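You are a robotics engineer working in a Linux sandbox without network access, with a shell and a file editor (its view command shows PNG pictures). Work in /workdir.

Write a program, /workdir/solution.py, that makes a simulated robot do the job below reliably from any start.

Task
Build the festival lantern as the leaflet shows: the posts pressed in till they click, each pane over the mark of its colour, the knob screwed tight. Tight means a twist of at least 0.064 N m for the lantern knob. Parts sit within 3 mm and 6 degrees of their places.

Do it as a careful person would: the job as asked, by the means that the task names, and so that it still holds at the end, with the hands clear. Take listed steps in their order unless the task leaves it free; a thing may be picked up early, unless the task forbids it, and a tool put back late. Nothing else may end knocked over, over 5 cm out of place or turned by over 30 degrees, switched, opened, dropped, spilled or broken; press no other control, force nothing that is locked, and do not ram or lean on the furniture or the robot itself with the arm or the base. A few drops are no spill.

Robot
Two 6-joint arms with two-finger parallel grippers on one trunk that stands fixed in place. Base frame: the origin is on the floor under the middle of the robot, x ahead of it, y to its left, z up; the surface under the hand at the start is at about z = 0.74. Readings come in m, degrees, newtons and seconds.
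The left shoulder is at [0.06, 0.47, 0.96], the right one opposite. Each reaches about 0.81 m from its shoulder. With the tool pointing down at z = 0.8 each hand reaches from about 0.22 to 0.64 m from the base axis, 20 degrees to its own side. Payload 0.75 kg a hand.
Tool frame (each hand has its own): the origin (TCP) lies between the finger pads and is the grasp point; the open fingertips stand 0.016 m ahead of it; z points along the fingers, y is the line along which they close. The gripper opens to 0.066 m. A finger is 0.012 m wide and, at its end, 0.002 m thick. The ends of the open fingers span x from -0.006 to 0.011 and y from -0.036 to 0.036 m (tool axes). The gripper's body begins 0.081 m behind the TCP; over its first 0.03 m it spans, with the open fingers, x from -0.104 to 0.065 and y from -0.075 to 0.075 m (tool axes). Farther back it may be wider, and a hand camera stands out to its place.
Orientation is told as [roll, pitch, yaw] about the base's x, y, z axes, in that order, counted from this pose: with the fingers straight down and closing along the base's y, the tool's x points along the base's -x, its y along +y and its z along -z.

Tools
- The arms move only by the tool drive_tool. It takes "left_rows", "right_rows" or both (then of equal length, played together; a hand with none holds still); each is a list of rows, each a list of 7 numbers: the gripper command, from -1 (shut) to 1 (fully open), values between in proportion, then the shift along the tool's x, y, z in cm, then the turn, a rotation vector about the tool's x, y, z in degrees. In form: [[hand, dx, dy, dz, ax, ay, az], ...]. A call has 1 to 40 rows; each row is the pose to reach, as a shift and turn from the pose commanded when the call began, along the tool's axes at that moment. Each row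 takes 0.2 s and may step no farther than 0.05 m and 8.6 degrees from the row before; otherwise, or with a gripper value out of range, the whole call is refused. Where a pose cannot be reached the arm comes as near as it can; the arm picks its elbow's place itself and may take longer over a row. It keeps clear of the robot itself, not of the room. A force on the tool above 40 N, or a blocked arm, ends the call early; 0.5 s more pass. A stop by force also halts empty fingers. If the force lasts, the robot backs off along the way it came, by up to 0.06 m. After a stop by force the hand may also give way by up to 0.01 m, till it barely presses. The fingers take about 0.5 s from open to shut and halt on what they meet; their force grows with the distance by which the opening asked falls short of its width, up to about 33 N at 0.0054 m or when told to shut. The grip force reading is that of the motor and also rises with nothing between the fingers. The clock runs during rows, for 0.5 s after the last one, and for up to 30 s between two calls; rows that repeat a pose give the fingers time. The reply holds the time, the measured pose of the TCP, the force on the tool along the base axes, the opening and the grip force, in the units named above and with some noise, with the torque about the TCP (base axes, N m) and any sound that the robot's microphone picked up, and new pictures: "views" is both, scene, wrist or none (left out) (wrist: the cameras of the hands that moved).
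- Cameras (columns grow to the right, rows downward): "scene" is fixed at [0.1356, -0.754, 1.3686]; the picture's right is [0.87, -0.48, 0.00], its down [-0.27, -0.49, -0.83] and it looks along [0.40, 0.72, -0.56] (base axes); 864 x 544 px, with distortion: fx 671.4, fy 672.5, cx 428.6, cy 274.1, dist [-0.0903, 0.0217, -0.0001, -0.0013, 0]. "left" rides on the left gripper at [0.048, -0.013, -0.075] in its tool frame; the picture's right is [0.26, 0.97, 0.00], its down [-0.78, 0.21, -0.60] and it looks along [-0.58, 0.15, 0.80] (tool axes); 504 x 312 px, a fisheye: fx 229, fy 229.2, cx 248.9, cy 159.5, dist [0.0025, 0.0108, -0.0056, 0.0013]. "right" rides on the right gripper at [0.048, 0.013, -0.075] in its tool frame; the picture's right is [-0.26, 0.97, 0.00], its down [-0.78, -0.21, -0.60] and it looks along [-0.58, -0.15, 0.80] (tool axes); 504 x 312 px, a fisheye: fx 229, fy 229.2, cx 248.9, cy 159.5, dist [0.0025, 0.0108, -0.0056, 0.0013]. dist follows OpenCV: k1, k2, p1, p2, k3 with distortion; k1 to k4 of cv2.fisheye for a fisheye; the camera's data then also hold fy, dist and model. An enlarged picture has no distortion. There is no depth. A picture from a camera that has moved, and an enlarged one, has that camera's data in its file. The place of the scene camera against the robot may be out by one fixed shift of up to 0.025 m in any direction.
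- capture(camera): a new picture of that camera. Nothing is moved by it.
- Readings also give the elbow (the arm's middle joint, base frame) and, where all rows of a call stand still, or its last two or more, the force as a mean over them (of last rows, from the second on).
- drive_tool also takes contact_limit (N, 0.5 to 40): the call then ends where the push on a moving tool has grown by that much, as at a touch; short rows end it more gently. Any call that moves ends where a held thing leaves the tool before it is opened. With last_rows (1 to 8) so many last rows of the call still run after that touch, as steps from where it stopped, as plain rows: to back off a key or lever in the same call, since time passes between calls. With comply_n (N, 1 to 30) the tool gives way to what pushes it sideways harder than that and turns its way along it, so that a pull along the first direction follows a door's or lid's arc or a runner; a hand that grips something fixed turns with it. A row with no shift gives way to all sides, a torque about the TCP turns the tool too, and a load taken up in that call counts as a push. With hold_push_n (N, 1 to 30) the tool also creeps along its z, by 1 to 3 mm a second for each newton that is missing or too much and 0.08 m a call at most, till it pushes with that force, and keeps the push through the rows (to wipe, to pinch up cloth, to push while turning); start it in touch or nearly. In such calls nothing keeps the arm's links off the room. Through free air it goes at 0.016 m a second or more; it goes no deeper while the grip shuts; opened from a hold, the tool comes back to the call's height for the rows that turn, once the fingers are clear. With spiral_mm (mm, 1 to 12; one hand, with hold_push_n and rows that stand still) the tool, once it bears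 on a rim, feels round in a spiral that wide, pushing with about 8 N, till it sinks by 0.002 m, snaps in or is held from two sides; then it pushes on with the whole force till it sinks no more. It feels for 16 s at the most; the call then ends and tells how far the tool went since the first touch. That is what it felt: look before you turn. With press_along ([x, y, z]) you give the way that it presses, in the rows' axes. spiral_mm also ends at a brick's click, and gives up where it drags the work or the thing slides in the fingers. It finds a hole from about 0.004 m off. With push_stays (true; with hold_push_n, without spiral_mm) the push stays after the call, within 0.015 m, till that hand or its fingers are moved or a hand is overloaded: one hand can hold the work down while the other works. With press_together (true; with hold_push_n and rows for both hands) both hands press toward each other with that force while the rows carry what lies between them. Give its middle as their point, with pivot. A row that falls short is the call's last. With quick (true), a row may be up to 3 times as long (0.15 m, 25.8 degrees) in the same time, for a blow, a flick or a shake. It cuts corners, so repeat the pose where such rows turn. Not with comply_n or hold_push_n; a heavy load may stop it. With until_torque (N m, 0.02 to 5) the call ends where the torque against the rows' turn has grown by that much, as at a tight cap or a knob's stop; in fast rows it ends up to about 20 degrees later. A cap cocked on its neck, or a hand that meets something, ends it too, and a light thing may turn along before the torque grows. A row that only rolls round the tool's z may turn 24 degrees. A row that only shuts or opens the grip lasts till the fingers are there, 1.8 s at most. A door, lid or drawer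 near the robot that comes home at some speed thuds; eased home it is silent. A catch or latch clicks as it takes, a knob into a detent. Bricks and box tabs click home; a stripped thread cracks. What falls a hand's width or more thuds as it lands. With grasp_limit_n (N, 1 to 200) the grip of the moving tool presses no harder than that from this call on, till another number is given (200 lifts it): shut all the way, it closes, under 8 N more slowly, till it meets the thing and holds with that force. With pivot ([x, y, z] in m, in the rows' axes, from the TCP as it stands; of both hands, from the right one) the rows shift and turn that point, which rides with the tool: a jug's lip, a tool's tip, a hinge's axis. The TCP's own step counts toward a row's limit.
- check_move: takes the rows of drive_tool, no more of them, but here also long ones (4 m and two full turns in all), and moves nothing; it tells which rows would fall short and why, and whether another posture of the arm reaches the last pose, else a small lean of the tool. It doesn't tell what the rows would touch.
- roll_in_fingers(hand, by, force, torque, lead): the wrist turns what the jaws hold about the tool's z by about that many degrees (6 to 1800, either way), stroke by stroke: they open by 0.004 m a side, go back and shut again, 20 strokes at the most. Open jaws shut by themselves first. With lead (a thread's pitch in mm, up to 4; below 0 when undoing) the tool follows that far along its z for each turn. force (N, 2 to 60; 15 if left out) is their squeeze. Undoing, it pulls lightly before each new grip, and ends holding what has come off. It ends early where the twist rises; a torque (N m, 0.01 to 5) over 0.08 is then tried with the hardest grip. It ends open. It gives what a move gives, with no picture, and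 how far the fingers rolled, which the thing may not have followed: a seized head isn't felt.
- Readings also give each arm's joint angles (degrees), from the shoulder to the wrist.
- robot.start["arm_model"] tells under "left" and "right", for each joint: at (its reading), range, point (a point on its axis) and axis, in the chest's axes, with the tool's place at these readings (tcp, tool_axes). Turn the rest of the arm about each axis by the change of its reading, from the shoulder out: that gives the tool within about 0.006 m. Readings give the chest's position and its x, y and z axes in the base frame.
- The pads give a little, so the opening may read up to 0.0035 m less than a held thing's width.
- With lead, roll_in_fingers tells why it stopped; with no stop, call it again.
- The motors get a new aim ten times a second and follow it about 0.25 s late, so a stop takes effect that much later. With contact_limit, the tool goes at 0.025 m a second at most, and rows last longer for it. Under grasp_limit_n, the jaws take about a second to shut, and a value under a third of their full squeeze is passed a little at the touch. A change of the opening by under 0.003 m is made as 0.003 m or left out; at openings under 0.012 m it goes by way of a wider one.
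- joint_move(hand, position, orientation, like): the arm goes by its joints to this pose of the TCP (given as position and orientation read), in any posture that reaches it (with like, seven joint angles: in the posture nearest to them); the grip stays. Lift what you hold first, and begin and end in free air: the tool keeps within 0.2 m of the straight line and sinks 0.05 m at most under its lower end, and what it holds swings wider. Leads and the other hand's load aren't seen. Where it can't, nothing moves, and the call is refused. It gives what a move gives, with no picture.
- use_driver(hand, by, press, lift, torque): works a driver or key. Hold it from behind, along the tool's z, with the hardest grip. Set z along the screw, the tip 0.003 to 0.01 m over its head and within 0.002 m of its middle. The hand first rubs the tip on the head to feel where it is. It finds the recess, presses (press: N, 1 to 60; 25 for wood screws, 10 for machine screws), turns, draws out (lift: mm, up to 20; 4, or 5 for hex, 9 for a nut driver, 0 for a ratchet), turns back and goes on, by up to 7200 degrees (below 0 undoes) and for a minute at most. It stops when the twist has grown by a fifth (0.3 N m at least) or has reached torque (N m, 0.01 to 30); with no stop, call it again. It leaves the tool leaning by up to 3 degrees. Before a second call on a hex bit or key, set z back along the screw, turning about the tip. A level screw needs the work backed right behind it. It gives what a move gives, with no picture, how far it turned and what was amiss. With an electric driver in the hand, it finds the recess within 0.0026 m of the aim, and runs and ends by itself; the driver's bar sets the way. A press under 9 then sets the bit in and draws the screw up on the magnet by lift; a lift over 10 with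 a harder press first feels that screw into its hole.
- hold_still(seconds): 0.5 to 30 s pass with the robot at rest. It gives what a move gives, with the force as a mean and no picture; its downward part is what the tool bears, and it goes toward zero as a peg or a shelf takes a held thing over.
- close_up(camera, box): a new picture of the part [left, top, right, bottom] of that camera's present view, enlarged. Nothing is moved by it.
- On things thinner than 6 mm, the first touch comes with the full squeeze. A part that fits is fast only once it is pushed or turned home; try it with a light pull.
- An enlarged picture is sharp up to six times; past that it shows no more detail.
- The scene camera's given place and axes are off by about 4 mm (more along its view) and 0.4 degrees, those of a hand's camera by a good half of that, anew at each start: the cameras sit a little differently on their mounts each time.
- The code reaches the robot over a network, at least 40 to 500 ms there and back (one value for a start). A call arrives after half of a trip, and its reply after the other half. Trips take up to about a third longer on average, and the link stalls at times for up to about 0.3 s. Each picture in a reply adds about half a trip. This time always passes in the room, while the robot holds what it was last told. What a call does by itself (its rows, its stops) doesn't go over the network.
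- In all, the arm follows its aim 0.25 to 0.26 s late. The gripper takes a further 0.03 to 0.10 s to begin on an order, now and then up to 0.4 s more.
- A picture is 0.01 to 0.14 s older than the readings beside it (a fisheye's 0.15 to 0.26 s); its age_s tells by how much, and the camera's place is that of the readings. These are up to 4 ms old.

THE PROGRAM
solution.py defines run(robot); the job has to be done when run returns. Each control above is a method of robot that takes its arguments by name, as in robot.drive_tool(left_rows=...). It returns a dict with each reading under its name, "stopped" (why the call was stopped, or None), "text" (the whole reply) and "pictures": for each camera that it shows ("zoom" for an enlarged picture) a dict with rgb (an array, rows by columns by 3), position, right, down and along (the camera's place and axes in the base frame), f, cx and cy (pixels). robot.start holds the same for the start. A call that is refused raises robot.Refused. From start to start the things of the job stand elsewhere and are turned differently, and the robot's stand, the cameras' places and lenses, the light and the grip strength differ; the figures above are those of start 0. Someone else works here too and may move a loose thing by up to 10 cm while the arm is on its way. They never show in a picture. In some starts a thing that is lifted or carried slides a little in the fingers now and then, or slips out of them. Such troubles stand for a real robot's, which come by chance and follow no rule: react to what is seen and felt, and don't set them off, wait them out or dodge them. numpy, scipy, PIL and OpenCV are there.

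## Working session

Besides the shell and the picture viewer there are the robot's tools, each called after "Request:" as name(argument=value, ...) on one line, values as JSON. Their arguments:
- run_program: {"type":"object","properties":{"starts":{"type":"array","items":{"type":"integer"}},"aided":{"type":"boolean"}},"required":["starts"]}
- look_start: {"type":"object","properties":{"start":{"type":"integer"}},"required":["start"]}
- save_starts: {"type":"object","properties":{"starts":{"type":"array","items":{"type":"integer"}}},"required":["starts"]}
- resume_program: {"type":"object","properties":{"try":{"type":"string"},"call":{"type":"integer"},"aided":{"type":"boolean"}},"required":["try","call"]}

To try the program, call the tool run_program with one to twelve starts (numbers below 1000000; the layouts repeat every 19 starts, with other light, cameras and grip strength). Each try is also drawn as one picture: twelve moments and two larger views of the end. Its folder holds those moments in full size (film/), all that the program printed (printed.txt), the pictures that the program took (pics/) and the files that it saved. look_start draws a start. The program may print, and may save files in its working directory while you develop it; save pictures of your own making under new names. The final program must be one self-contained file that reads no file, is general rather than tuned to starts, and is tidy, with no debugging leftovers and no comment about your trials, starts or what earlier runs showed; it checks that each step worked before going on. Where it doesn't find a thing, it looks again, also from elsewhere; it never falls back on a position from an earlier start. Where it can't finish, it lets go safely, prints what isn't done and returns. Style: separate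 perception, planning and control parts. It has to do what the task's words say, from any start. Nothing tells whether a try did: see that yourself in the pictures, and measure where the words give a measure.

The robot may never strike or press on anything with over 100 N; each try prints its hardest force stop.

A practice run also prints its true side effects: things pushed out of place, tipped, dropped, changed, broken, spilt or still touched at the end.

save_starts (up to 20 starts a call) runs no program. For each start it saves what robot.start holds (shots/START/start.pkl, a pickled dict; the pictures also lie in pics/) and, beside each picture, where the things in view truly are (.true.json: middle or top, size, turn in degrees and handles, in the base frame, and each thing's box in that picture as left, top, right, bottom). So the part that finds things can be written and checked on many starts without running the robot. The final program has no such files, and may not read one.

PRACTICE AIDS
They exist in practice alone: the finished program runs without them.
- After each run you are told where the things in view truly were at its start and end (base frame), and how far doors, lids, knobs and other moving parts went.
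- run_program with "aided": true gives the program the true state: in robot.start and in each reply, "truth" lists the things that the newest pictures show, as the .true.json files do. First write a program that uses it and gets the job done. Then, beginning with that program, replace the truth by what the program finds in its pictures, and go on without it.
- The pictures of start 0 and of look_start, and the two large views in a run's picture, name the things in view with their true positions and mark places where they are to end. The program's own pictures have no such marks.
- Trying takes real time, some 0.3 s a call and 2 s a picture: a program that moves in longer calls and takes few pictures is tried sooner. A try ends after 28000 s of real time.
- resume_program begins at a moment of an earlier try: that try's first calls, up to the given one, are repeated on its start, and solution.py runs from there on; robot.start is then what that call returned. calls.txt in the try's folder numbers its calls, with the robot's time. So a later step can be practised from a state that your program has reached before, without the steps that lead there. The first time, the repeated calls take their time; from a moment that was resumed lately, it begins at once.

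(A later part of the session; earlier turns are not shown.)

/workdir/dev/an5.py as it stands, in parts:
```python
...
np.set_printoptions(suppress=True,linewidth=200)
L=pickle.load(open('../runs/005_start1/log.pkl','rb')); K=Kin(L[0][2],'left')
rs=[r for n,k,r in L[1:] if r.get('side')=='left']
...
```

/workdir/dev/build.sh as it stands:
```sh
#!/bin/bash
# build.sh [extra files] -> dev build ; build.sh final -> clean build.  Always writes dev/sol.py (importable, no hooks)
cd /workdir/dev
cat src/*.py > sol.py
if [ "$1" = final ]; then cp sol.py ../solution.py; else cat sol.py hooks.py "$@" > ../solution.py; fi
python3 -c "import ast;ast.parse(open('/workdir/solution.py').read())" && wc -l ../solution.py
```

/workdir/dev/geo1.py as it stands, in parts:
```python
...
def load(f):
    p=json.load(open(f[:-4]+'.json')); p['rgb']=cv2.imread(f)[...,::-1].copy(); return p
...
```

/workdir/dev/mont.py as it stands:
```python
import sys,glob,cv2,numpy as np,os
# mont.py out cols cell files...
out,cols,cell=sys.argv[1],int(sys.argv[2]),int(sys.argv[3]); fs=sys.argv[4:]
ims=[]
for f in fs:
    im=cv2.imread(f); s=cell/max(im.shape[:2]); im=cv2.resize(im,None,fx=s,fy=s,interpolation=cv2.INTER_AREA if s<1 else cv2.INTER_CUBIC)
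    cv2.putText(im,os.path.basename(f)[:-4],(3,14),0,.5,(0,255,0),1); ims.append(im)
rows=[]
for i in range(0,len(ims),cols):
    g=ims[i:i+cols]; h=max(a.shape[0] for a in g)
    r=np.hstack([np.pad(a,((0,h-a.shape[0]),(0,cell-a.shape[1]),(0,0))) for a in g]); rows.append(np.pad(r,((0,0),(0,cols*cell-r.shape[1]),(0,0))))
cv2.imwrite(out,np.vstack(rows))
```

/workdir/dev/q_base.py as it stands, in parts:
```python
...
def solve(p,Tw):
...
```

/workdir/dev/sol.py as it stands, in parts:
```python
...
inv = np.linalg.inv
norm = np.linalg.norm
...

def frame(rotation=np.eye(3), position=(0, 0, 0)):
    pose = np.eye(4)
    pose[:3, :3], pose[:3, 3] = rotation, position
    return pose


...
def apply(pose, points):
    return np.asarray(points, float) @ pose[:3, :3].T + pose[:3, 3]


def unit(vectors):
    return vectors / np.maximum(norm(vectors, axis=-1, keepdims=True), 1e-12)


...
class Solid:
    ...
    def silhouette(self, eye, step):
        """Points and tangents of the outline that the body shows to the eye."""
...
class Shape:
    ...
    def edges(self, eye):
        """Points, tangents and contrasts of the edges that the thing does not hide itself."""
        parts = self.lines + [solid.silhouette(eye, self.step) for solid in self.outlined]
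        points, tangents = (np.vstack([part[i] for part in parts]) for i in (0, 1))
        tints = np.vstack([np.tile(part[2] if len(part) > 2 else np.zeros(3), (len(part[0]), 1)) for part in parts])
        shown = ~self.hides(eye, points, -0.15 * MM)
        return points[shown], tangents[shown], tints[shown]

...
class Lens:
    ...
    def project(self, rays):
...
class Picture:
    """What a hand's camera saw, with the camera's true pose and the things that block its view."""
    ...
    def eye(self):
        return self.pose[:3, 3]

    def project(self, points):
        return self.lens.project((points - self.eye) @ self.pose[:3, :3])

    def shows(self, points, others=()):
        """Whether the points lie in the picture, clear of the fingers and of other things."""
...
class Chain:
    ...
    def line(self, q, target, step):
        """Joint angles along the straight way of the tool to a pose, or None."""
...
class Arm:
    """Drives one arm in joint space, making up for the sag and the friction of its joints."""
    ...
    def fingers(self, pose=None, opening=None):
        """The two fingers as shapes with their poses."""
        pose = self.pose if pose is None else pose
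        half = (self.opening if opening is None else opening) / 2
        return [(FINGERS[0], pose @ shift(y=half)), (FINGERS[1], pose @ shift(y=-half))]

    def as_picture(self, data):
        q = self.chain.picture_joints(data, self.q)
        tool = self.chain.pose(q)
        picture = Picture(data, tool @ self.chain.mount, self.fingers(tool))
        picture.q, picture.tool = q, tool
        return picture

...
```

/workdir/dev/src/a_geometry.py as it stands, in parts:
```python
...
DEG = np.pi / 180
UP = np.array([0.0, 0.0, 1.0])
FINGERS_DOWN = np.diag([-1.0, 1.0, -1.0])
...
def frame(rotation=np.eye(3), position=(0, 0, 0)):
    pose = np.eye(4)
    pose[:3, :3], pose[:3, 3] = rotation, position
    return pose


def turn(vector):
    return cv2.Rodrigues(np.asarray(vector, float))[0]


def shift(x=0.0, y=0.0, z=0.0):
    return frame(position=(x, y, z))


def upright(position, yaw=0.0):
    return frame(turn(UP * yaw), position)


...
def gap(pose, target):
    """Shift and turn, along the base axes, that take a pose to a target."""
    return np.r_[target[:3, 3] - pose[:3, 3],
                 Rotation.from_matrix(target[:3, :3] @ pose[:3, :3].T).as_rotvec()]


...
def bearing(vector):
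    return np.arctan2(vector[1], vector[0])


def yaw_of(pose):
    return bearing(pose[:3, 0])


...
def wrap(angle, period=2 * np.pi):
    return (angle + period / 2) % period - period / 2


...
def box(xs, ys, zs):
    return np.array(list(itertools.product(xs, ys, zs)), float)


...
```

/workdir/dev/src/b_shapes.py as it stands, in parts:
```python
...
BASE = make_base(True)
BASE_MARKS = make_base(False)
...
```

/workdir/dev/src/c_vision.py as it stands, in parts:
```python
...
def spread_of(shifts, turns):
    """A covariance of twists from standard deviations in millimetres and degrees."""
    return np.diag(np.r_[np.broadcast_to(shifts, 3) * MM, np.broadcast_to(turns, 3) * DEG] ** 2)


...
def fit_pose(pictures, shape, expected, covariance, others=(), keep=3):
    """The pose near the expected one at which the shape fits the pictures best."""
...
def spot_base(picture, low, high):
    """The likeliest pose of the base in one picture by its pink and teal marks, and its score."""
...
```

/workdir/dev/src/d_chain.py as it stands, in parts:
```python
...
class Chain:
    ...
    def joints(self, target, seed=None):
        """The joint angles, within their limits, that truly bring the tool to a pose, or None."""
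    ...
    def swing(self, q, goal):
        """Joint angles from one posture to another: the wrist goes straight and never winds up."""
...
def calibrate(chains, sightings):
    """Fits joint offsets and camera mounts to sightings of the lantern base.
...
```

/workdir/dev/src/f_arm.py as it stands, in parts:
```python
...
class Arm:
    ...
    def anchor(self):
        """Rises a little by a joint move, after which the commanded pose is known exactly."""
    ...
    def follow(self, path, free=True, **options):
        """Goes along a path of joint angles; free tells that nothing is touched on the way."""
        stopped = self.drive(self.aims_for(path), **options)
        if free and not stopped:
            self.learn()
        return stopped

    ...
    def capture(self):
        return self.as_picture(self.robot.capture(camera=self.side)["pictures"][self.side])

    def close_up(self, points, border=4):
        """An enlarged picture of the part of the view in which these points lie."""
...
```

```bash
cd /workdir && python3 dev/mont.py tmp/a.png 2 756 shots/0/pics/*left.png shots/0/pics/*right.png && sed -n 70,140p tmp/truth.txt | grep -E "^==|posts|base" | cut -c1-110; cat dev/t_base.py
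```

```text
== 10 [-0.1102  0.424   1.6022] [0.4294, 0.3211, 0.9823] [0.348, -0.0548, 1.032] [0.0, -0.0001, 0.96] [1.0, -0
   posts 6 [0.261, 0.197, 0.81] [0.491, 0.188, 0.81] [-92.0, -92.0, -92.0, -92.0, -92.0, -92.0] [0.017, 0.019,
   lantern base [0.301, -0.003, 0.751] [0.176, 0.152, 0.022] -170.0 [0.74, 0.762] {}
== 11 [-0.2346  0.397   1.913 ] [0.4217, 0.3045, 1.0613] [0.3421, -0.082, 1.0206] [0.0, -0.0, 0.9601] [1.0, -0
   posts 6 [0.266, 0.134, 0.81] [0.494, 0.165, 0.81] [-82.0, -82.0, -82.0, -82.0, -82.0, -82.0] [0.017, 0.019,
   lantern base [0.378, -0.059, 0.751] [0.176, 0.152, 0.022] -171.0 [0.74, 0.762] {}
== 12 [-0.013  -0.0268  2.3162] [0.3234, 0.7176, 0.9864] [0.3156, -0.1582, 1.0746] [-0.0, 0.0, 0.9597] [1.0, -
   posts 6 [0.373, 0.093, 0.81] [0.603, 0.092, 0.81] [-90.0, -90.0, -90.0, -90.0, -90.0, -90.0] [0.017, 0.019,
   lantern base [0.454, -0.102, 0.751] [0.176, 0.152, 0.022] -122.0 [0.74, 0.762] {}
== 13 [ 0.1487 -0.819   1.385 ] [0.4109, 0.2544, 0.9958] [0.349, -0.0426, 0.9552] [-0.0, -0.0002, 0.96] [1.0, 
   posts 6 [0.33, 0.18, 0.81] [0.56, 0.189, 0.81] [-88.0, -88.0, -88.0, -88.0, -88.0, -88.0] [0.017, 0.019, 0.
   lantern base [0.363, -0.008, 0.751] [0.176, 0.152, 0.022] 40.0 [0.74, 0.762] {}
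== 14 [1.1000e-03 3.9740e-01 1.6477e+00] [0.4233, 0.3602, 1.0479] [0.2831, -0.0543, 1.0688] [0.0001, 0.0001, 0
   posts 6 [0.308, 0.217, 0.81] [0.535, 0.183, 0.81] [-99.0, -99.0, -99.0, -99.0, -99.0, -99.0] [0.017, 0.019,
   lantern base [0.425, -0.002, 0.751] [0.176, 0.152, 0.022] 30.0 [0.74, 0.762] {}
== 15 [-0.2413 -0.8531  2.1973] [0.3414, 0.3403, 0.9787] [0.351, -0.0218, 0.9549] [0.0001, -0.0001, 0.9599] [1
   posts 6 [0.327, 0.285, 0.81] [0.555, 0.254, 0.81] [-98.0, -98.0, -98.0, -98.0, -98.0, -98.0] [0.017, 0.019,
   lantern base [0.446, 0.049, 0.751] [0.176, 0.152, 0.022] 176.0 [0.74, 0.762] {}
== 16 [ 0.0394 -0.9203  1.3721] [0.3082, 0.1732, 1.0547] [0.2788, -0.0749, 1.074] [0.0001, 0.0001, 0.9599] [1.
   posts 6 [0.222, 0.181, 0.81] [0.451, 0.161, 0.81] [-95.0, -95.0, -95.0, -95.0, -95.0, -95.0] [0.017, 0.019,
   lantern base [0.274, -0.092, 0.751] [0.176, 0.152, 0.022] 178.0 [0.74, 0.762] {}
== 17 [ 0.0108 -0.2296  1.8224] [0.3488, 0.2292, 1.0249] [0.3304, -0.1204, 1.0104] [-0.0003, 0.0001, 0.96] [1.
   posts 6 [0.214, 0.152, 0.81] [0.443, 0.133, 0.81] [-95.0, -95.0, -95.0, -95.0, -95.0, -95.0] [0.017, 0.019,
   lantern base [0.355, -0.099, 0.751] [0.176, 0.152, 0.022] 87.0 [0.74, 0.762] {}
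== 18 [-0.2526 -1.0316  2.2555] [0.2704, 0.1027, 1.0581] [0.3906, -0.2131, 0.989] [-0.0002, -0.0001, 0.9601] [
   posts 6 [0.25, 0.045, 0.81] [0.48, 0.045, 0.81] [-90.0, -90.0, -90.0, -90.0, -90.0, -90.0] [0.017, 0.019, 0
   lantern base [0.366, -0.164, 0.751] [0.176, 0.152, 0.022] -58.0 [0.74, 0.762] {}
import pickle,json,time
from sol import *
np.set_printoptions(suppress=True,precision=2)
class Fake: pass
for i in range(19):
    st=pickle.load(open(f'../shots/{i}/start.pkl','rb')); r=Fake(); r.start=st
    b=[t for t in json.load(open(f'../shots/{i}/pics/000_scene.true.json'))['things'] if t['name']=='lantern base'][0]
    for side in ('right','left'):
        a=Arm(r,side); p=a.as_picture(st['pictures'][side]); t0=time.time()
        T,s=spot_base(p,(.15,-.4),(.7,.4)); t1=time.time()
        f=fit_pose([p],BASE_MARKS,T,spread_of((3,3,10),(3,3,3)))
        print(i,side,round(s,2),((T[:2,3]-b['centre'][:2])*1e3),round(wrap(yaw_of(T)-b['yaw']*DEG,np.pi)/DEG),'fit',round(f.share,2),round(f.count),round(tilt_of(f.pose)/DEG,1),round(t1-t0,1),round(time.time()-t1,1),end=' | ')
    print()
```

View /workdir/tmp/a.png

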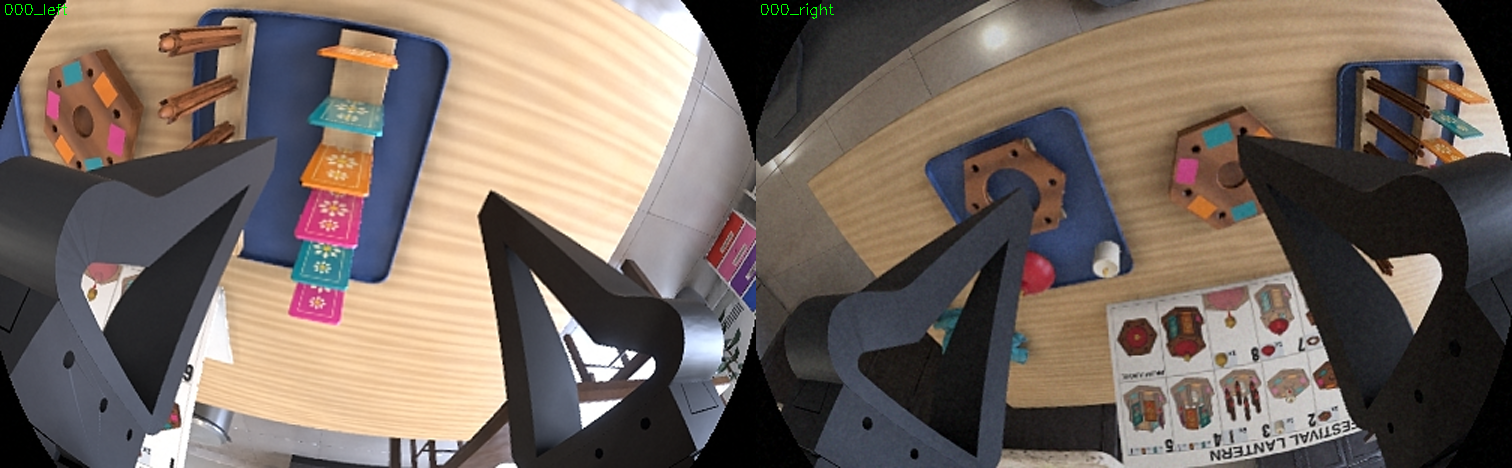

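```bash
cd /workdir/dev && ./build.sh >/dev/null && cat > t_fing.py <<'E'
import pickle,json,time
from sol import *
class Fake: pass
st=pickle.load(open(f'../shots/0/start.pkl','rb')); r=Fake(); r.start=st
out=[]
for side in ('left','right'):
    a=Arm(r,side); p=a.as_picture(st['pictures'][side])
    im=cv2.resize(p.rgb[...,::-1].astype('u1'),None,fx=1.5,fy=1.5,interpolation=cv2.INTER_CUBIC)
    for sh,pose in p.blockers:
        for s in sh.solids:
            pts,_=s.silhouette(apply(inv(pose),p.eye),0.0005)
            for u in p.project(apply(pose,pts)): cv2.circle(im,tuple(int(v) for v in (u+.5)*1.5),1,(0,255,0),-1)
    out.append(im)
cv2.imwrite('../tmp/a.png',np.hstack(out))
E
python3 t_fing.py
```

```text
(no output)
```

View /workdir/tmp/a.png

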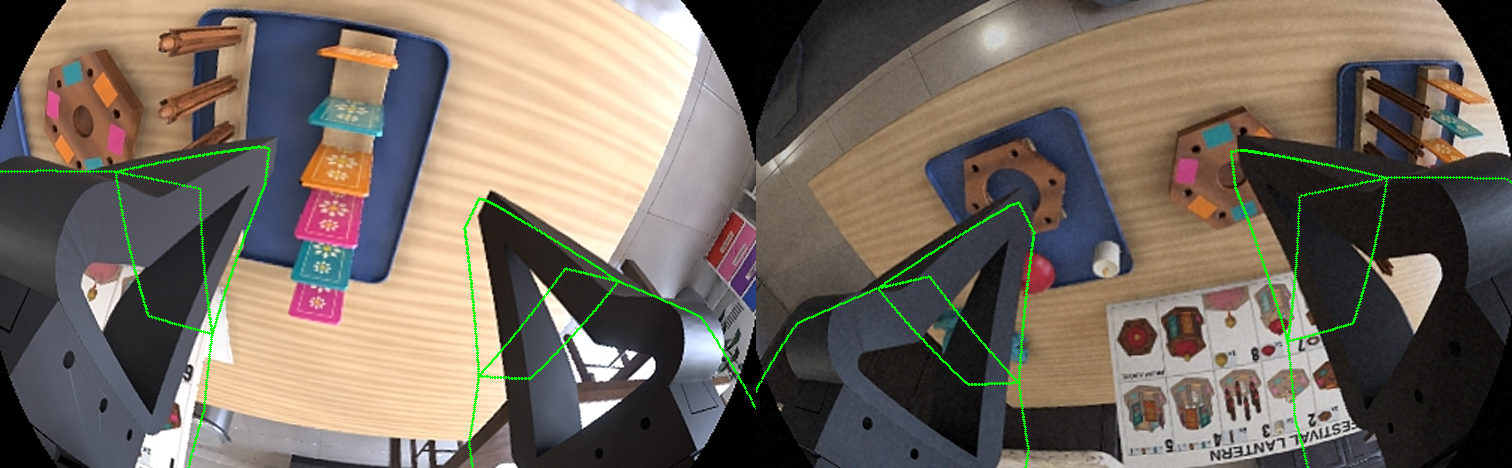

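```bash
cd /workdir/dev && cat > x_common.py <<'E'

def tool_rotation(yaw, tilt=0.0, lean=0.0):
    return turn(UP * yaw) @ turn([0, -tilt, 0]) @ turn([lean, 0, 0]) @ FINGERS_DOWN

def view_joints(arm, target, distance, roll=0., tilt=0., lean=0., off=20 * DEG):
    c = arm.chain
    R = tool_rotation(bearing(np.asarray(target) - c.shoulder) + roll, tilt, lean)
    ray = np.array([-np.sin(off), 0, np.cos(off)])
    return c.joints(frame(R, target - R @ (c.mount[:3, 3] * [1, 0, 1] + distance * ray)))

def xgo(arm, q):
    s = arm.follow(arm.chain.swing(arm.q, q) + [q, q])
    if s: print('stopped', s)

def xpark(arm):
    s = 1 if arm.side == 'left' else -1
    up = arm.chain.joints(shift(z=max(0, 1.0 - arm.pose[2, 3])) @ arm.pose, arm.q)
    if up is not None: xgo(arm, up)
    xgo(arm, arm.chain.joints(frame(tool_rotation(s * 10 * DEG), (0.36, s * 0.52, 1.04))))

def truth(name, robot=None):
    return [t for t in TRUTH if t['name'] == name]

def tpose(t, z=None):
    c = list(t['centre'])
    if z is not None: c[2] = z
    return upright(c, t['yaw'] * DEG)

def sight(arm, T, cov):
    p = arm.close_up(apply(T, BASE.corners), 8)
    f = fit_pose([p], BASE, T, cov)
    return (arm.side, p.q, inv(p.pose) @ f.pose, 0), f

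def xcalibrate(arm, chains, sightings, views, T=None):
    p = arm.capture()
    if T is None:
        T, s = spot_base(p, (.15, -.4), (.7, .4))
        T = fit_pose([p], BASE_MARKS, T, spread_of((3, 3, 10), (3, 3, 3))).pose
    n = 0
    for d, roll, tilt, lean, off in views:
        q = view_joints(arm, T[:3, 3], d, roll * DEG, tilt * DEG, lean * DEG, off * DEG)
        if q is None or arm.chain.pose(q)[2, 3] < .915: print('skip', d, roll, tilt, end='; '); continue
        xgo(arm, q)
        if n == 0:
            p = arm.capture(); T1, s = spot_base(p, T[:2, 3] - .1, T[:2, 3] + .1)
            if abs(wrap(yaw_of(T1) - yaw_of(T))) > np.pi / 2: T1 = T1 @ upright((0, 0, 0), np.pi)
            T1 = fit_pose([p], BASE_MARKS, T1, spread_of((3, 3, 10), (3, 3, 3))).pose
        else: T1 = T
        s, f = sight(arm, T1, spread_of(2, 1) if n == 0 else spread_of(4, 1.5) if n < 3 else spread_of(1.5, .5))
        g = gap(T, f.pose); n += 1
        print(arm.side[0], 'share %.2f' % f.share, (g[:3] * 1e3).round(1), (g[3:] / DEG).round(2))
        if f.share > .5:
            sightings.append(s); T = calibrate(chains, sightings)[0]
    return T

VIEWS = [(.27, 0, 15, 0, 22), (.26, 55, 5, 0, 25), (.26, -55, 5, 0, 25), (.36, 0, 35, 0, 12), (.33, 0, 0, 0, 34), (.28, 20, 20, 20, 22), (.28, -20, 20, -20, 22), (.42, 0, 15, 0, 30), (.25, 90, 10, -15, 20), (.25, -90, 10, 15, 20)]
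E
cat > x1.py <<'E'
def experiment(robot):
    global TRUTH
    TRUTH = robot.truth
    L, R = Arm(robot, 'left'), Arm(robot, 'right')
    chains = {'left': L.chain, 'right': R.chain}; S = []
    L.anchor(); R.anchor()
    xpark(L)
    T = xcalibrate(R, chains, S, VIEWS)
    print('base', T[:3, 3] * 1e3, yaw_of(T) / DEG, truth('lantern base')[0]['centre'], R.chain.offsets / DEG)
    def zoom(arm, target, size, d, roll, tilt, off=25, lean=0):
        target = np.array(target)
        q = view_joints(arm, target, d, roll * DEG, tilt * DEG, lean * DEG, off * DEG)
        if q is None: print('no view', target, d, roll, tilt); return
        xgo(arm, q); p = arm.close_up(target + box(*[(-size, size)] * 3) * .62, 0); NOTES.append((p.index, target))
    dome = truth('lantern dome')[0]['centre']; ring = truth('lantern crown ring')[0]['centre']; candle = truth('electric candle')[0]['centre']
    zoom(R, dome, .06, .22, 0, 30, 35); zoom(R, dome, .06, .22, 0, 0, 10)
    zoom(R, np.array(dome) + [0, 0, .025], .025, .2, 0, 35, 40)
    zoom(R, ring, .09, .25, 0, 15, 35)
    zoom(R, candle, .04, .24, 0, 35, 35); zoom(R, candle, .04, .2, 0, 0, 10)
    print([t['name'] for t in robot.truth])
    k = [t for t in list(robot.truth) + list(TRUTH) if 'knob' in t['name']]
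    if k: zoom(R, k[0]['centre'], .025, .2, 0, 25, 35); zoom(R, k[0]['centre'], .025, .18, 0, 0, 10)
    xpark(R)
    T = xcalibrate(L, chains, S, VIEWS, T)
    print('base', T[:3, 3] * 1e3, yaw_of(T) / DEG, L.chain.offsets / DEG)
    posts = sorted(t['centre'] for t in truth('lantern post')); panes = sorted(t['centre'] for t in TRUTH if 'pane' in t['name'])
    top = np.r_[posts[1][:2], .868]
    zoom(L, top, .015, .13, 0, 0, 4); zoom(L, top, .018, .14, 0, 10, 25); zoom(L, top, .018, .16, -50, 20, 35)
    zoom(L, np.r_[posts[0][:2], .77], .03, .22, 0, 0, 25)
    zoom(L, np.r_[panes[0][:2], .80], .06, .22, 0, 0, 35)
    zoom(L, np.r_[panes[1][:2], .845], .03, .15, 0, 0, 10)
    zoom(L, (np.array(posts[2]) + panes[3]) / 2, .19, .36, 0, 0, 15)
    NOTES.append(('S', S)); NOTES.append(('cal', {s: (c.offsets, c.mount) for s, c in chains.items()}))
E
./build.sh x_common.py x1.py
```

```text
923 ../solution.py
```

Request:
run_program(starts=[1], aided=true)

```text
start 1: the program ran to its end; ended at 110 s after 58 calls; force stops 0; side effects: none; picture: runs/006_start1/film.png
truly, at the start (base frame, m): lantern base middle [0.367, 0.059, 0.751], turned 34.0 degrees; electric candle middle [0.48, -0.152, 0.773], turned 18.0 degrees; pink lantern pane middle [0.398, 0.374, 0.796], turned -84.0 degrees; orange lantern pane middle [0.261, 0.36, 0.796], turned -84.0 degrees; teal lantern pane middle [0.444, 0.378, 0.796], turned -84.0 degrees; pink lantern pane middle [0.49, 0.383, 0.796], turned -84.0 degrees; orange lantern pane middle [0.352, 0.369, 0.796], turned -84.0 degrees; teal lantern pane middle [0.307, 0.364, 0.796], turned -84.0 degrees; lantern crown ring middle [0.312, -0.24, 0.757], turned -90.0 degrees; lantern dome middle [0.457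, -0.282, 0.777], turned 27.0 degrees; lantern post middle [0.273, 0.241, 0.81], turned -84.0 degrees; lantern post middle [0.318, 0.245, 0.81], turned -84.0 degrees; lantern post middle [0.364, 0.25, 0.81], turned -84.0 degrees; lantern post middle [0.41, 0.254, 0.81], turned -84.0 degrees; lantern post middle [0.456, 0.259, 0.81], turned -84.0 degrees; lantern post middle [0.501, 0.263, 0.81], turned -84.0 degrees
truly, at the end (base frame, m): lantern base middle [0.367, 0.059, 0.751], turned 34.0 degrees; electric candle middle [0.48, -0.152, 0.773], turned 18.0 degrees; pink lantern pane middle [0.398, 0.374, 0.796], turned -84.0 degrees; orange lantern pane middle [0.261, 0.36, 0.796], turned -84.0 degrees; teal lantern pane middle [0.444, 0.378, 0.796], turned -84.0 degrees; pink lantern pane middle [0.49, 0.383, 0.796], turned -84.0 degrees; orange lantern pane middle [0.352, 0.369, 0.796], turned -84.0 degrees; teal lantern pane middle [0.307, 0.364, 0.796], turned -84.0 degrees; lantern crown ring middle [0.312, -0.24, 0.757], turned -90.0 degrees; lantern dome middle [0.457, -0.282, 0.777], turned 27.0 degrees; lantern post middle [0.273, 0.241, 0.81], turned -84.0 degrees; lantern post middle [0.318, 0.245, 0.81], turned -84.0 degrees; lantern post middle [0.364, 0.25, 0.81], turned -84.0 degrees; lantern post middle [0.41, 0.254, 0.81], turned -84.0 degrees; lantern post middle [0.456, 0.259, 0.81], turned -84.0 degrees; lantern post middle [0.501, 0.263, 0.81], turned -84.0 degrees
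r share 0.96 [-3.8  1.  -2.8] [-0.46 -0.38  0.95]
r share 0.96 [ 2.2 -4.7 -1. ] [-0.25 -0.11 -0.1 ]
r share 0.98 [1.2 1.2 0.1] [0.03 0.09 0.04]
r share 0.95 [ 0.1 -0.1  0.3] [-0.02 -0.   -0.06]
r share 0.97 [ 0.3 -0.3  0.3] [ 0.03 -0.01  0.01]
skip 0.28 20 20; skip 0.28 -20 20; r share 0.96 [ 0.1  0.1 -0.3] [ 0.01 -0.02 -0.02]
skip 0.25 90 10; skip 0.25 -90 10; base [365.1   64.5  763.19] 35.05597684239639 [0.367, 0.059, 0.751] [ 0.   -0.16  0.09  2.22 -1.66  0.67]
no view [ 0.31 -0.24  0.76] 0.25 0 15
['lantern base', 'electric candle', 'pink lantern pane', 'orange lantern pane', 'teal lantern pane', 'pink lantern pane', 'orange lantern pane', 'teal lantern pane', 'lantern crown ring', 'lantern dome', 'lantern post', 'lantern post', 'lantern post', 'lantern post', 'lantern post', 'lantern post']
l share 0.91 [  3.7 -16.8   6. ] [-0.27 -2.83 -2.3 ]
l share 0.94 [ 1.6 -2.6  0.9] [-0.31 -0.12  0.  ]
l share 0.88 [-0.6 -1.6  0.2] [-0.07  0.26  0.04]
l share 0.90 [ 0.7  2.2 -0.2] [ 0.44 -0.29  0.19]
l share 0.91 [-0.2 -0.3  0.3] [-0.07  0.08  0.01]
skip 0.28 20 20; skip 0.28 -20 20; l share 0.91 [-0.1  0.5  0.5] [ 0.07 -0.02  0.04]
skip 0.25 90 10; skip 0.25 -90 10; base [366.83  62.82 760.42] 35.04434696626424 [-1.77 -0.46  0.72  2.35  1.7  -0.56]
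real 192 s {'joint_move': 3, 'drive_tool': 153, 'capture': 5, 'close_up': 26} pics 28 cpu 7
```

```bash
cd /workdir && ls runs/006_start1/pics/*.png | xargs -n1 basename | tr '\n' ' '; cd runs/006_start1/pics; python3 /workdir/dev/mont.py /workdir/tmp/a.png 3 504 $(ls *zoom.png | sed -n 7,11p) $(ls *zoom.png | sed -n 1p);  python3 /workdir/dev/mont.py /workdir/tmp/b.png 4 504 $(ls *zoom.png | tail -7)
```

```text
000_left.png 000_right.png 000_scene.png 006_right.png 008_right.png 009_zoom.png 012_zoom.png 015_zoom.png 017_zoom.png 020_zoom.png 022_zoom.png 025_zoom.png 027_zoom.png 030_zoom.png 032_zoom.png 035_zoom.png 039_left.png 041_left.png 042_zoom.png 045_zoom.png 048_zoom.png 050_zoom.png 053_zoom.png 055_zoom.png 058_zoom.png 060_zoom.png 063_zoom.png 065_zoom.png 068_zoom.png 070_zoom.png 072_zoom.png 
```

View /workdir/tmp/a.png

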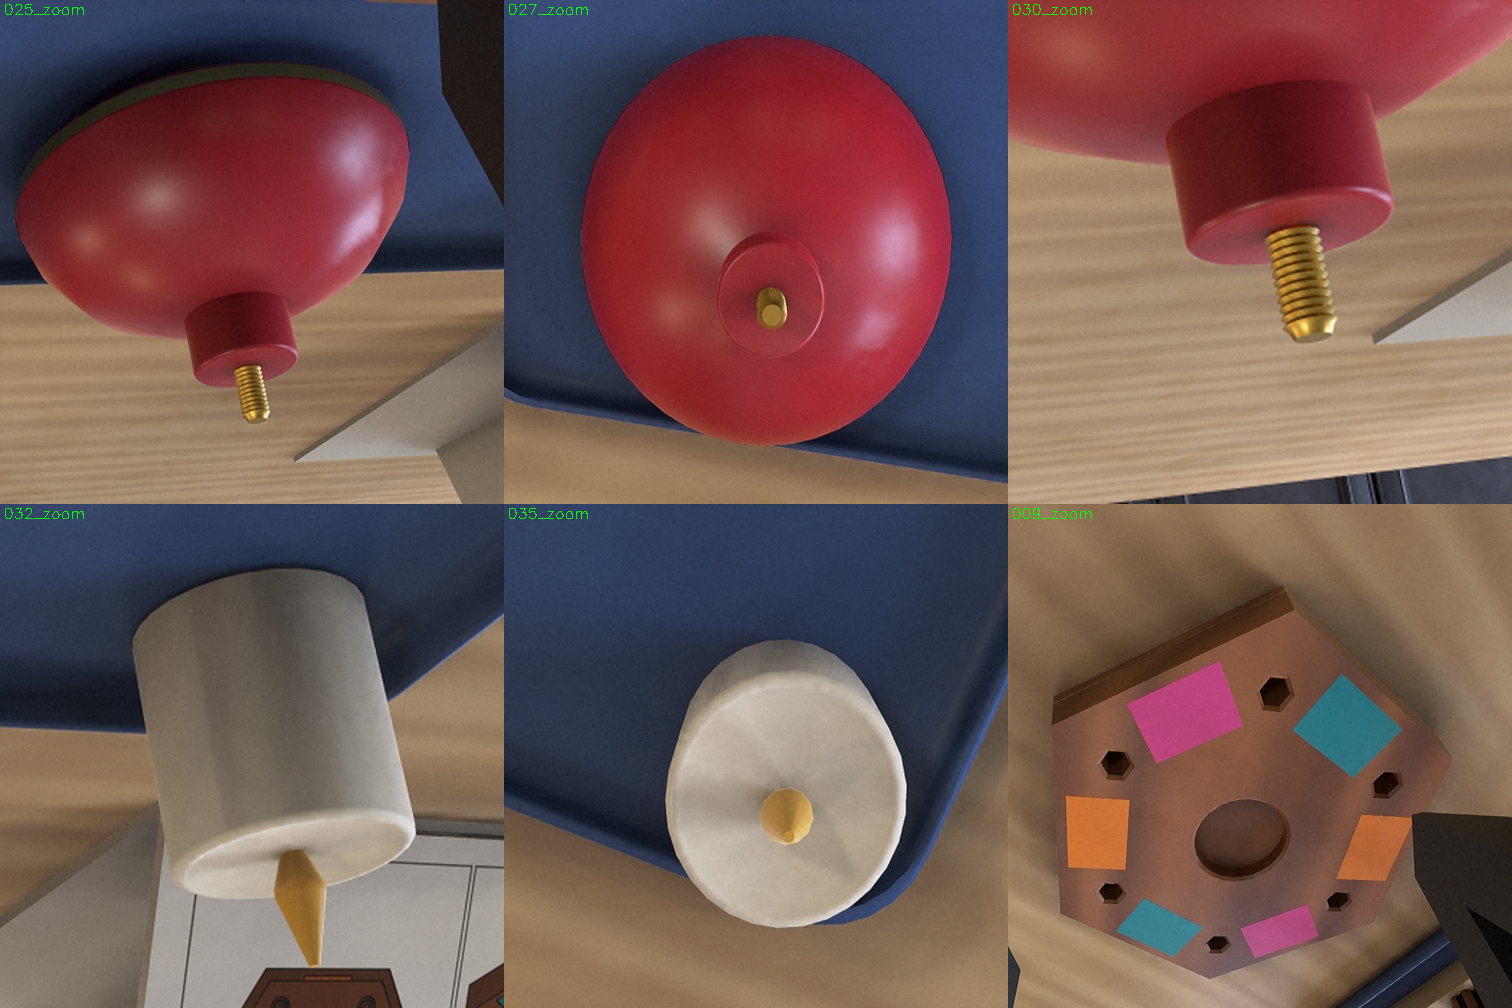

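View /workdir/tmp/b.png

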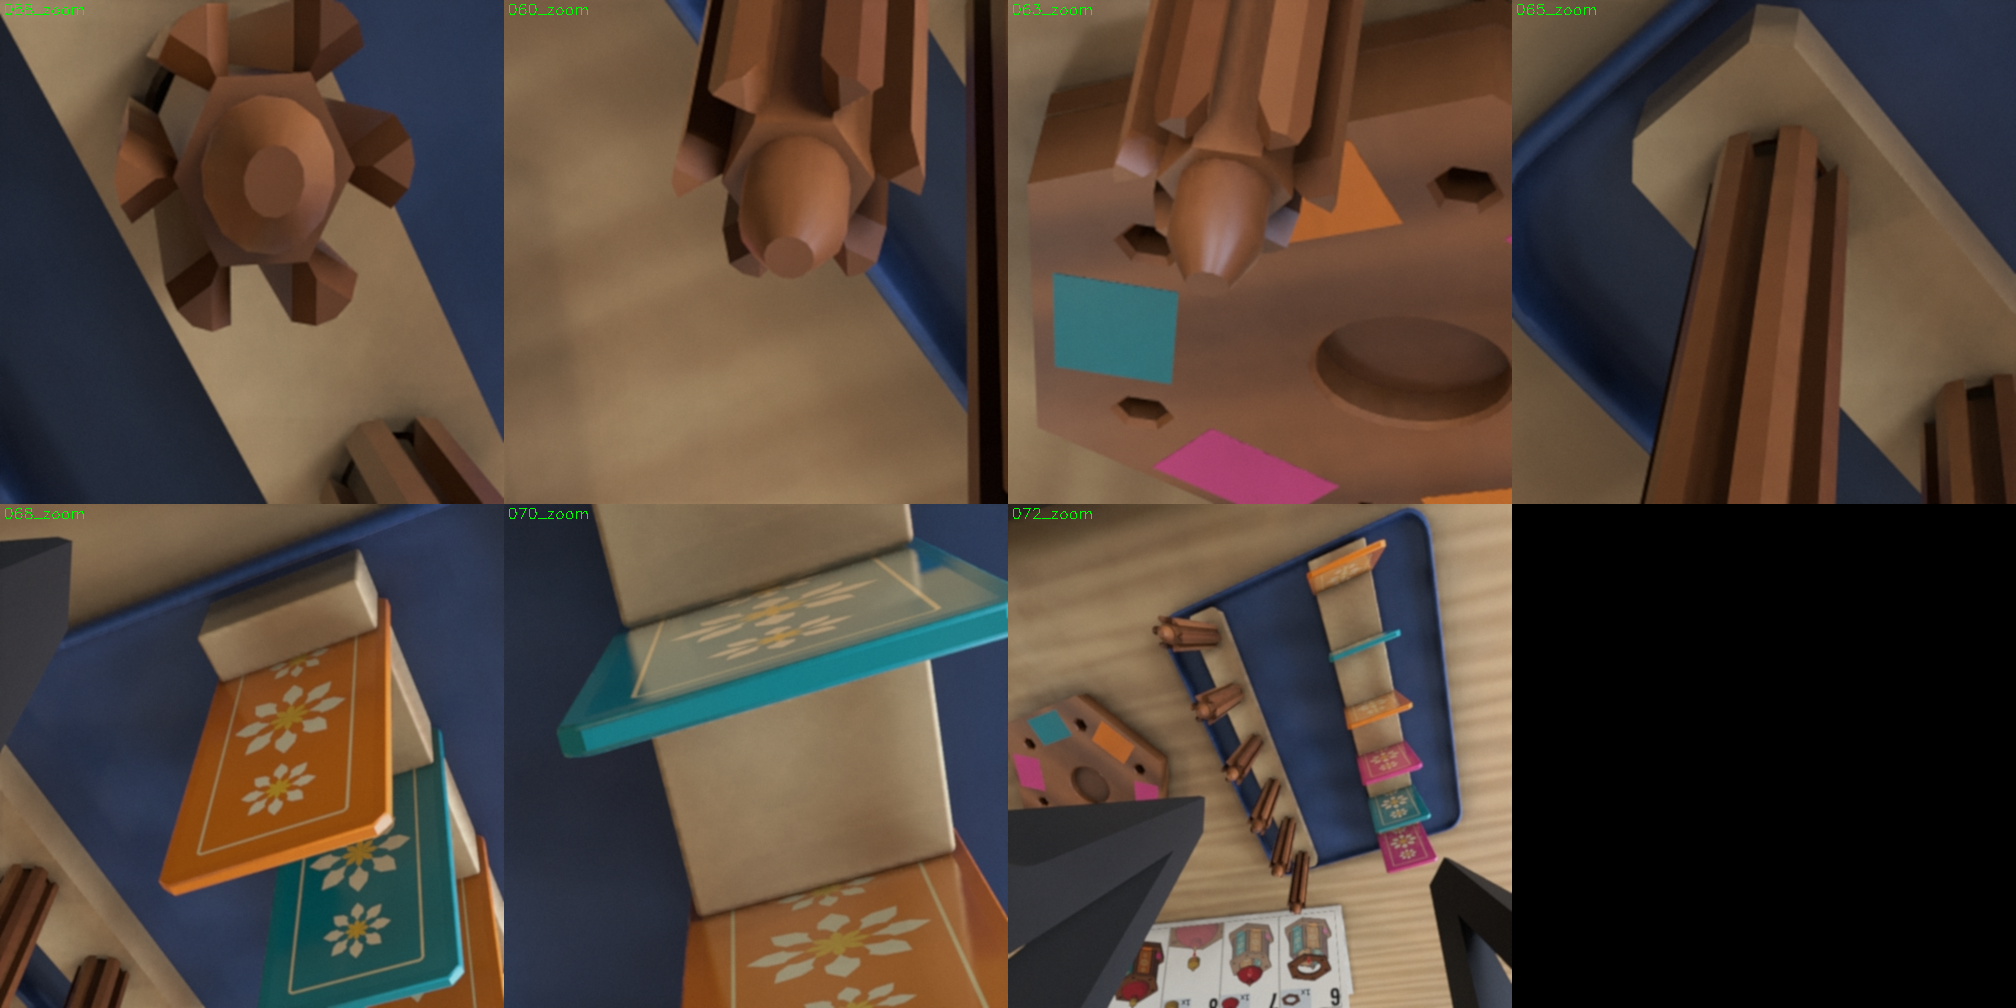

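```bash
cd /workdir/dev && cat > lib.py <<'E'
import pickle,json,glob,os,sys,time
from sol import *
np.set_printoptions(suppress=True,precision=2,linewidth=200)
class Fake: pass
class Run:
    def __init__(s,folder,recal=False):
        s.folder=folder if os.path.isdir(folder) else '/workdir/runs/'+folder
        d=pickle.load(open(s.folder+'/log.pkl','rb')); s.log,s.meta,s.moves,s.notes=d['log'],d['pics'],d['moves'],d['notes']
        s.files=[f for f in sorted(glob.glob(s.folder+'/pics/*.png'),key=lambda f:int(os.path.basename(f).split('_')[0])) if not os.path.basename(f).startswith('000_')]
        st=dict(s.log[0][2]); 
        for c in st['pictures']: st['pictures'][c]['rgb']=np.zeros((312,504,3))
        r=Fake(); r.start=st; s.arms={k:Arm(r,k) for k in ('left','right')}
        s.recal=recal
        for n in s.notes:
            if isinstance(n[0],str) and n[0]=='cal':
                for k,(o,m) in n[1].items(): s.arms[k].chain.offsets,s.arms[k].chain.mount=o,m
        s.byfile={}
        js=[json.load(open(f[:-4]+'.json')) for f in s.files]; j=0
        for m in s.meta:
            for k in range(j,len(js)):
                if abs(js[k]['f']-m['f'])<1e-6 and abs(js[k]['cx']-m['cx'])<1e-6 and norm(np.array(js[k]['position'])-m['position'])<1e-6:
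                    m['file']=s.files[k]; m['json']=js[k]; j=k+1; s.byfile[int(os.path.basename(s.files[k]).split('_')[0])]=m; break
    def pic(s,n=None,index=None):
        m=s.byfile[n] if index is None else s.meta[index]; d=dict(m['json']); d['rgb']=cv2.imread(m['file'])[...,::-1].copy(); a=s.arms[m['side']]
        tool=a.chain.pose(m['q']) if s.recal else m['tool']
        p=Picture(d,tool@a.chain.mount if s.recal else m['pose'],a.fingers(tool,m['opening'])); p.q,p.tool,p.opening,p.name=m['q'],tool,m['opening'],os.path.basename(m['file']); return p
def ray(p,uv):
    return unit(p.pose[:3,:3]@np.r_[(np.array(uv)-p.lens.centre)/p.lens.focal,1])
def on_z(p,uv,z):
    d=ray(p,uv); return p.eye+d*(z-p.eye[2])/d[2]
def tri(obs):
    A=0;b=0
    for p,uv in obs:
        d=ray(p,uv); M=np.eye(3)-np.outer(d,d); A=A+M; b=b+M@p.eye
    x=np.linalg.solve(A,b); return x,[round(norm(np.cross(x-p.eye,ray(p,uv)))*1e3,2) for p,uv in obs]
def ortho(p,o,ex,ey,xr,yr,px,grid=5):
    xs=np.arange(xr[0],xr[1],1/px); ys=np.arange(yr[1],yr[0],-1/px); X,Y=np.meshgrid(xs,ys)
    P=np.array(o)+X[...,None]*1e-3*np.array(ex)+Y[...,None]*1e-3*np.array(ey)
    im=cv2.remap(p.rgb,p.project(P).astype('f4'),None,cv2.INTER_CUBIC).clip(0,255).astype('u1')[...,::-1].copy()
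    if grid:
        ov=im.copy()
        for x in range(int(np.ceil(xr[0]/grid))*grid,int(xr[1])+1,grid): u=int(round((x-xr[0])*px)); cv2.line(ov,(u,0),(u,len(ys)),(255,255,255)); cv2.putText(im,str(x),(u+2,12),0,.4,(0,255,255)); cv2.putText(ov,str(x),(u+2,12),0,.4,(0,255,255))
        for y in range(int(np.ceil(yr[0]/grid))*grid,int(yr[1])+1,grid): v=int(round((yr[1]-y)*px)); cv2.line(ov,(0,v),(len(xs),v),(255,255,255)); cv2.putText(im,str(y),(2,v-2),0,.4,(0,255,255)); cv2.putText(ov,str(y),(2,v-2),0,.4,(0,255,255))
        im=cv2.addWeighted(im,.7,ov,.3,0)
    return im
def side(p,o,xr,yr,px,grid=5):
    d=unit((np.array(o)-p.eye)*[1,1,0]); return ortho(p,o,np.cross(d,UP),UP,xr,yr,px,grid)
def draw(p,items,scale=1.,others=(),bright=1.):
    im=cv2.resize((p.rgb*bright).clip(0,255)[...,::-1].astype('u1'),None,fx=scale,fy=scale,interpolation=cv2.INTER_CUBIC)
    for k,(sh,T) in enumerate(items):
        pts=apply(T,sh.edges(apply(inv(T),p.eye))[0]); ok=p.shows(pts,others)
        for u in p.project(pts[ok]): cv2.circle(im,tuple(int(round(v)) for v in ((u+.5)*scale-.5)*8),6,[(0,255,0),(255,255,0),(0,255,255)][k%3],-1,cv2.LINE_AA,3)
    cv2.putText(im,getattr(p,'name',''),(3,14),0,.5,(0,255,0),1)
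    return im
def save(ims,name='a',cols=None):
    cols=cols or len(ims); rows=[]
    for i in range(0,len(ims),cols):
        g=ims[i:i+cols]; h=max(a.shape[0] for a in g); rows.append(np.hstack([np.pad(a,((0,h-a.shape[0]),(0,4),(0,0))) for a in g]))
    w=max(r.shape[1] for r in rows); cv2.imwrite(f'/workdir/tmp/{name}.png',np.vstack([np.pad(r,((0,4),(0,w-r.shape[1]),(0,0))) for r in rows]))
E
cat > m1.py <<'E'
from lib import *
r=Run('006_start1',True); P={n:r.pic(n) for n in r.byfile}
tip,e=tri([(P[58],(274,181)),(P[60],(790-504,256)),(P[63],(1212-1008,281))]); print('post tip',tip*1e3,e)
st,e=tri([(P[25],(258,418)),(P[27],(772-504,315)),(P[30],(1312-1008,337))]); print('stud',st*1e3,e)
fl,e=tri([(P[32],(315,965-504)),(P[35],(788-504,836-504))]); print('flame',fl*1e3,e)
save([ortho(P[58],tip-[0,0,.009],[1,0,0],[0,1,0],(-12,12),(-12,12),28,2),side(P[63],tip,(-12,12),(-22,4),28,2),side(P[60],tip,(-12,12),(-22,4),28,2)])
save([side(P[25],st,(-52,52),(-85,5),8,5),side(P[30],st,(-16,16),(-35,5),18,2),side(P[32],fl,(-25,25),(-75,5),9,5)],'b')
E
python3 m1.py
```

```text
post tip [314.53 248.48 873.08] [np.float64(0.18), np.float64(0.11), np.float64(0.28)]
stud [ 459.47 -276.95  807.78] [np.float64(0.5), np.float64(0.96), np.float64(0.5)]
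flame [ 481.05 -146.61  800.52] [np.float64(1.56), np.float64(1.56)]
```

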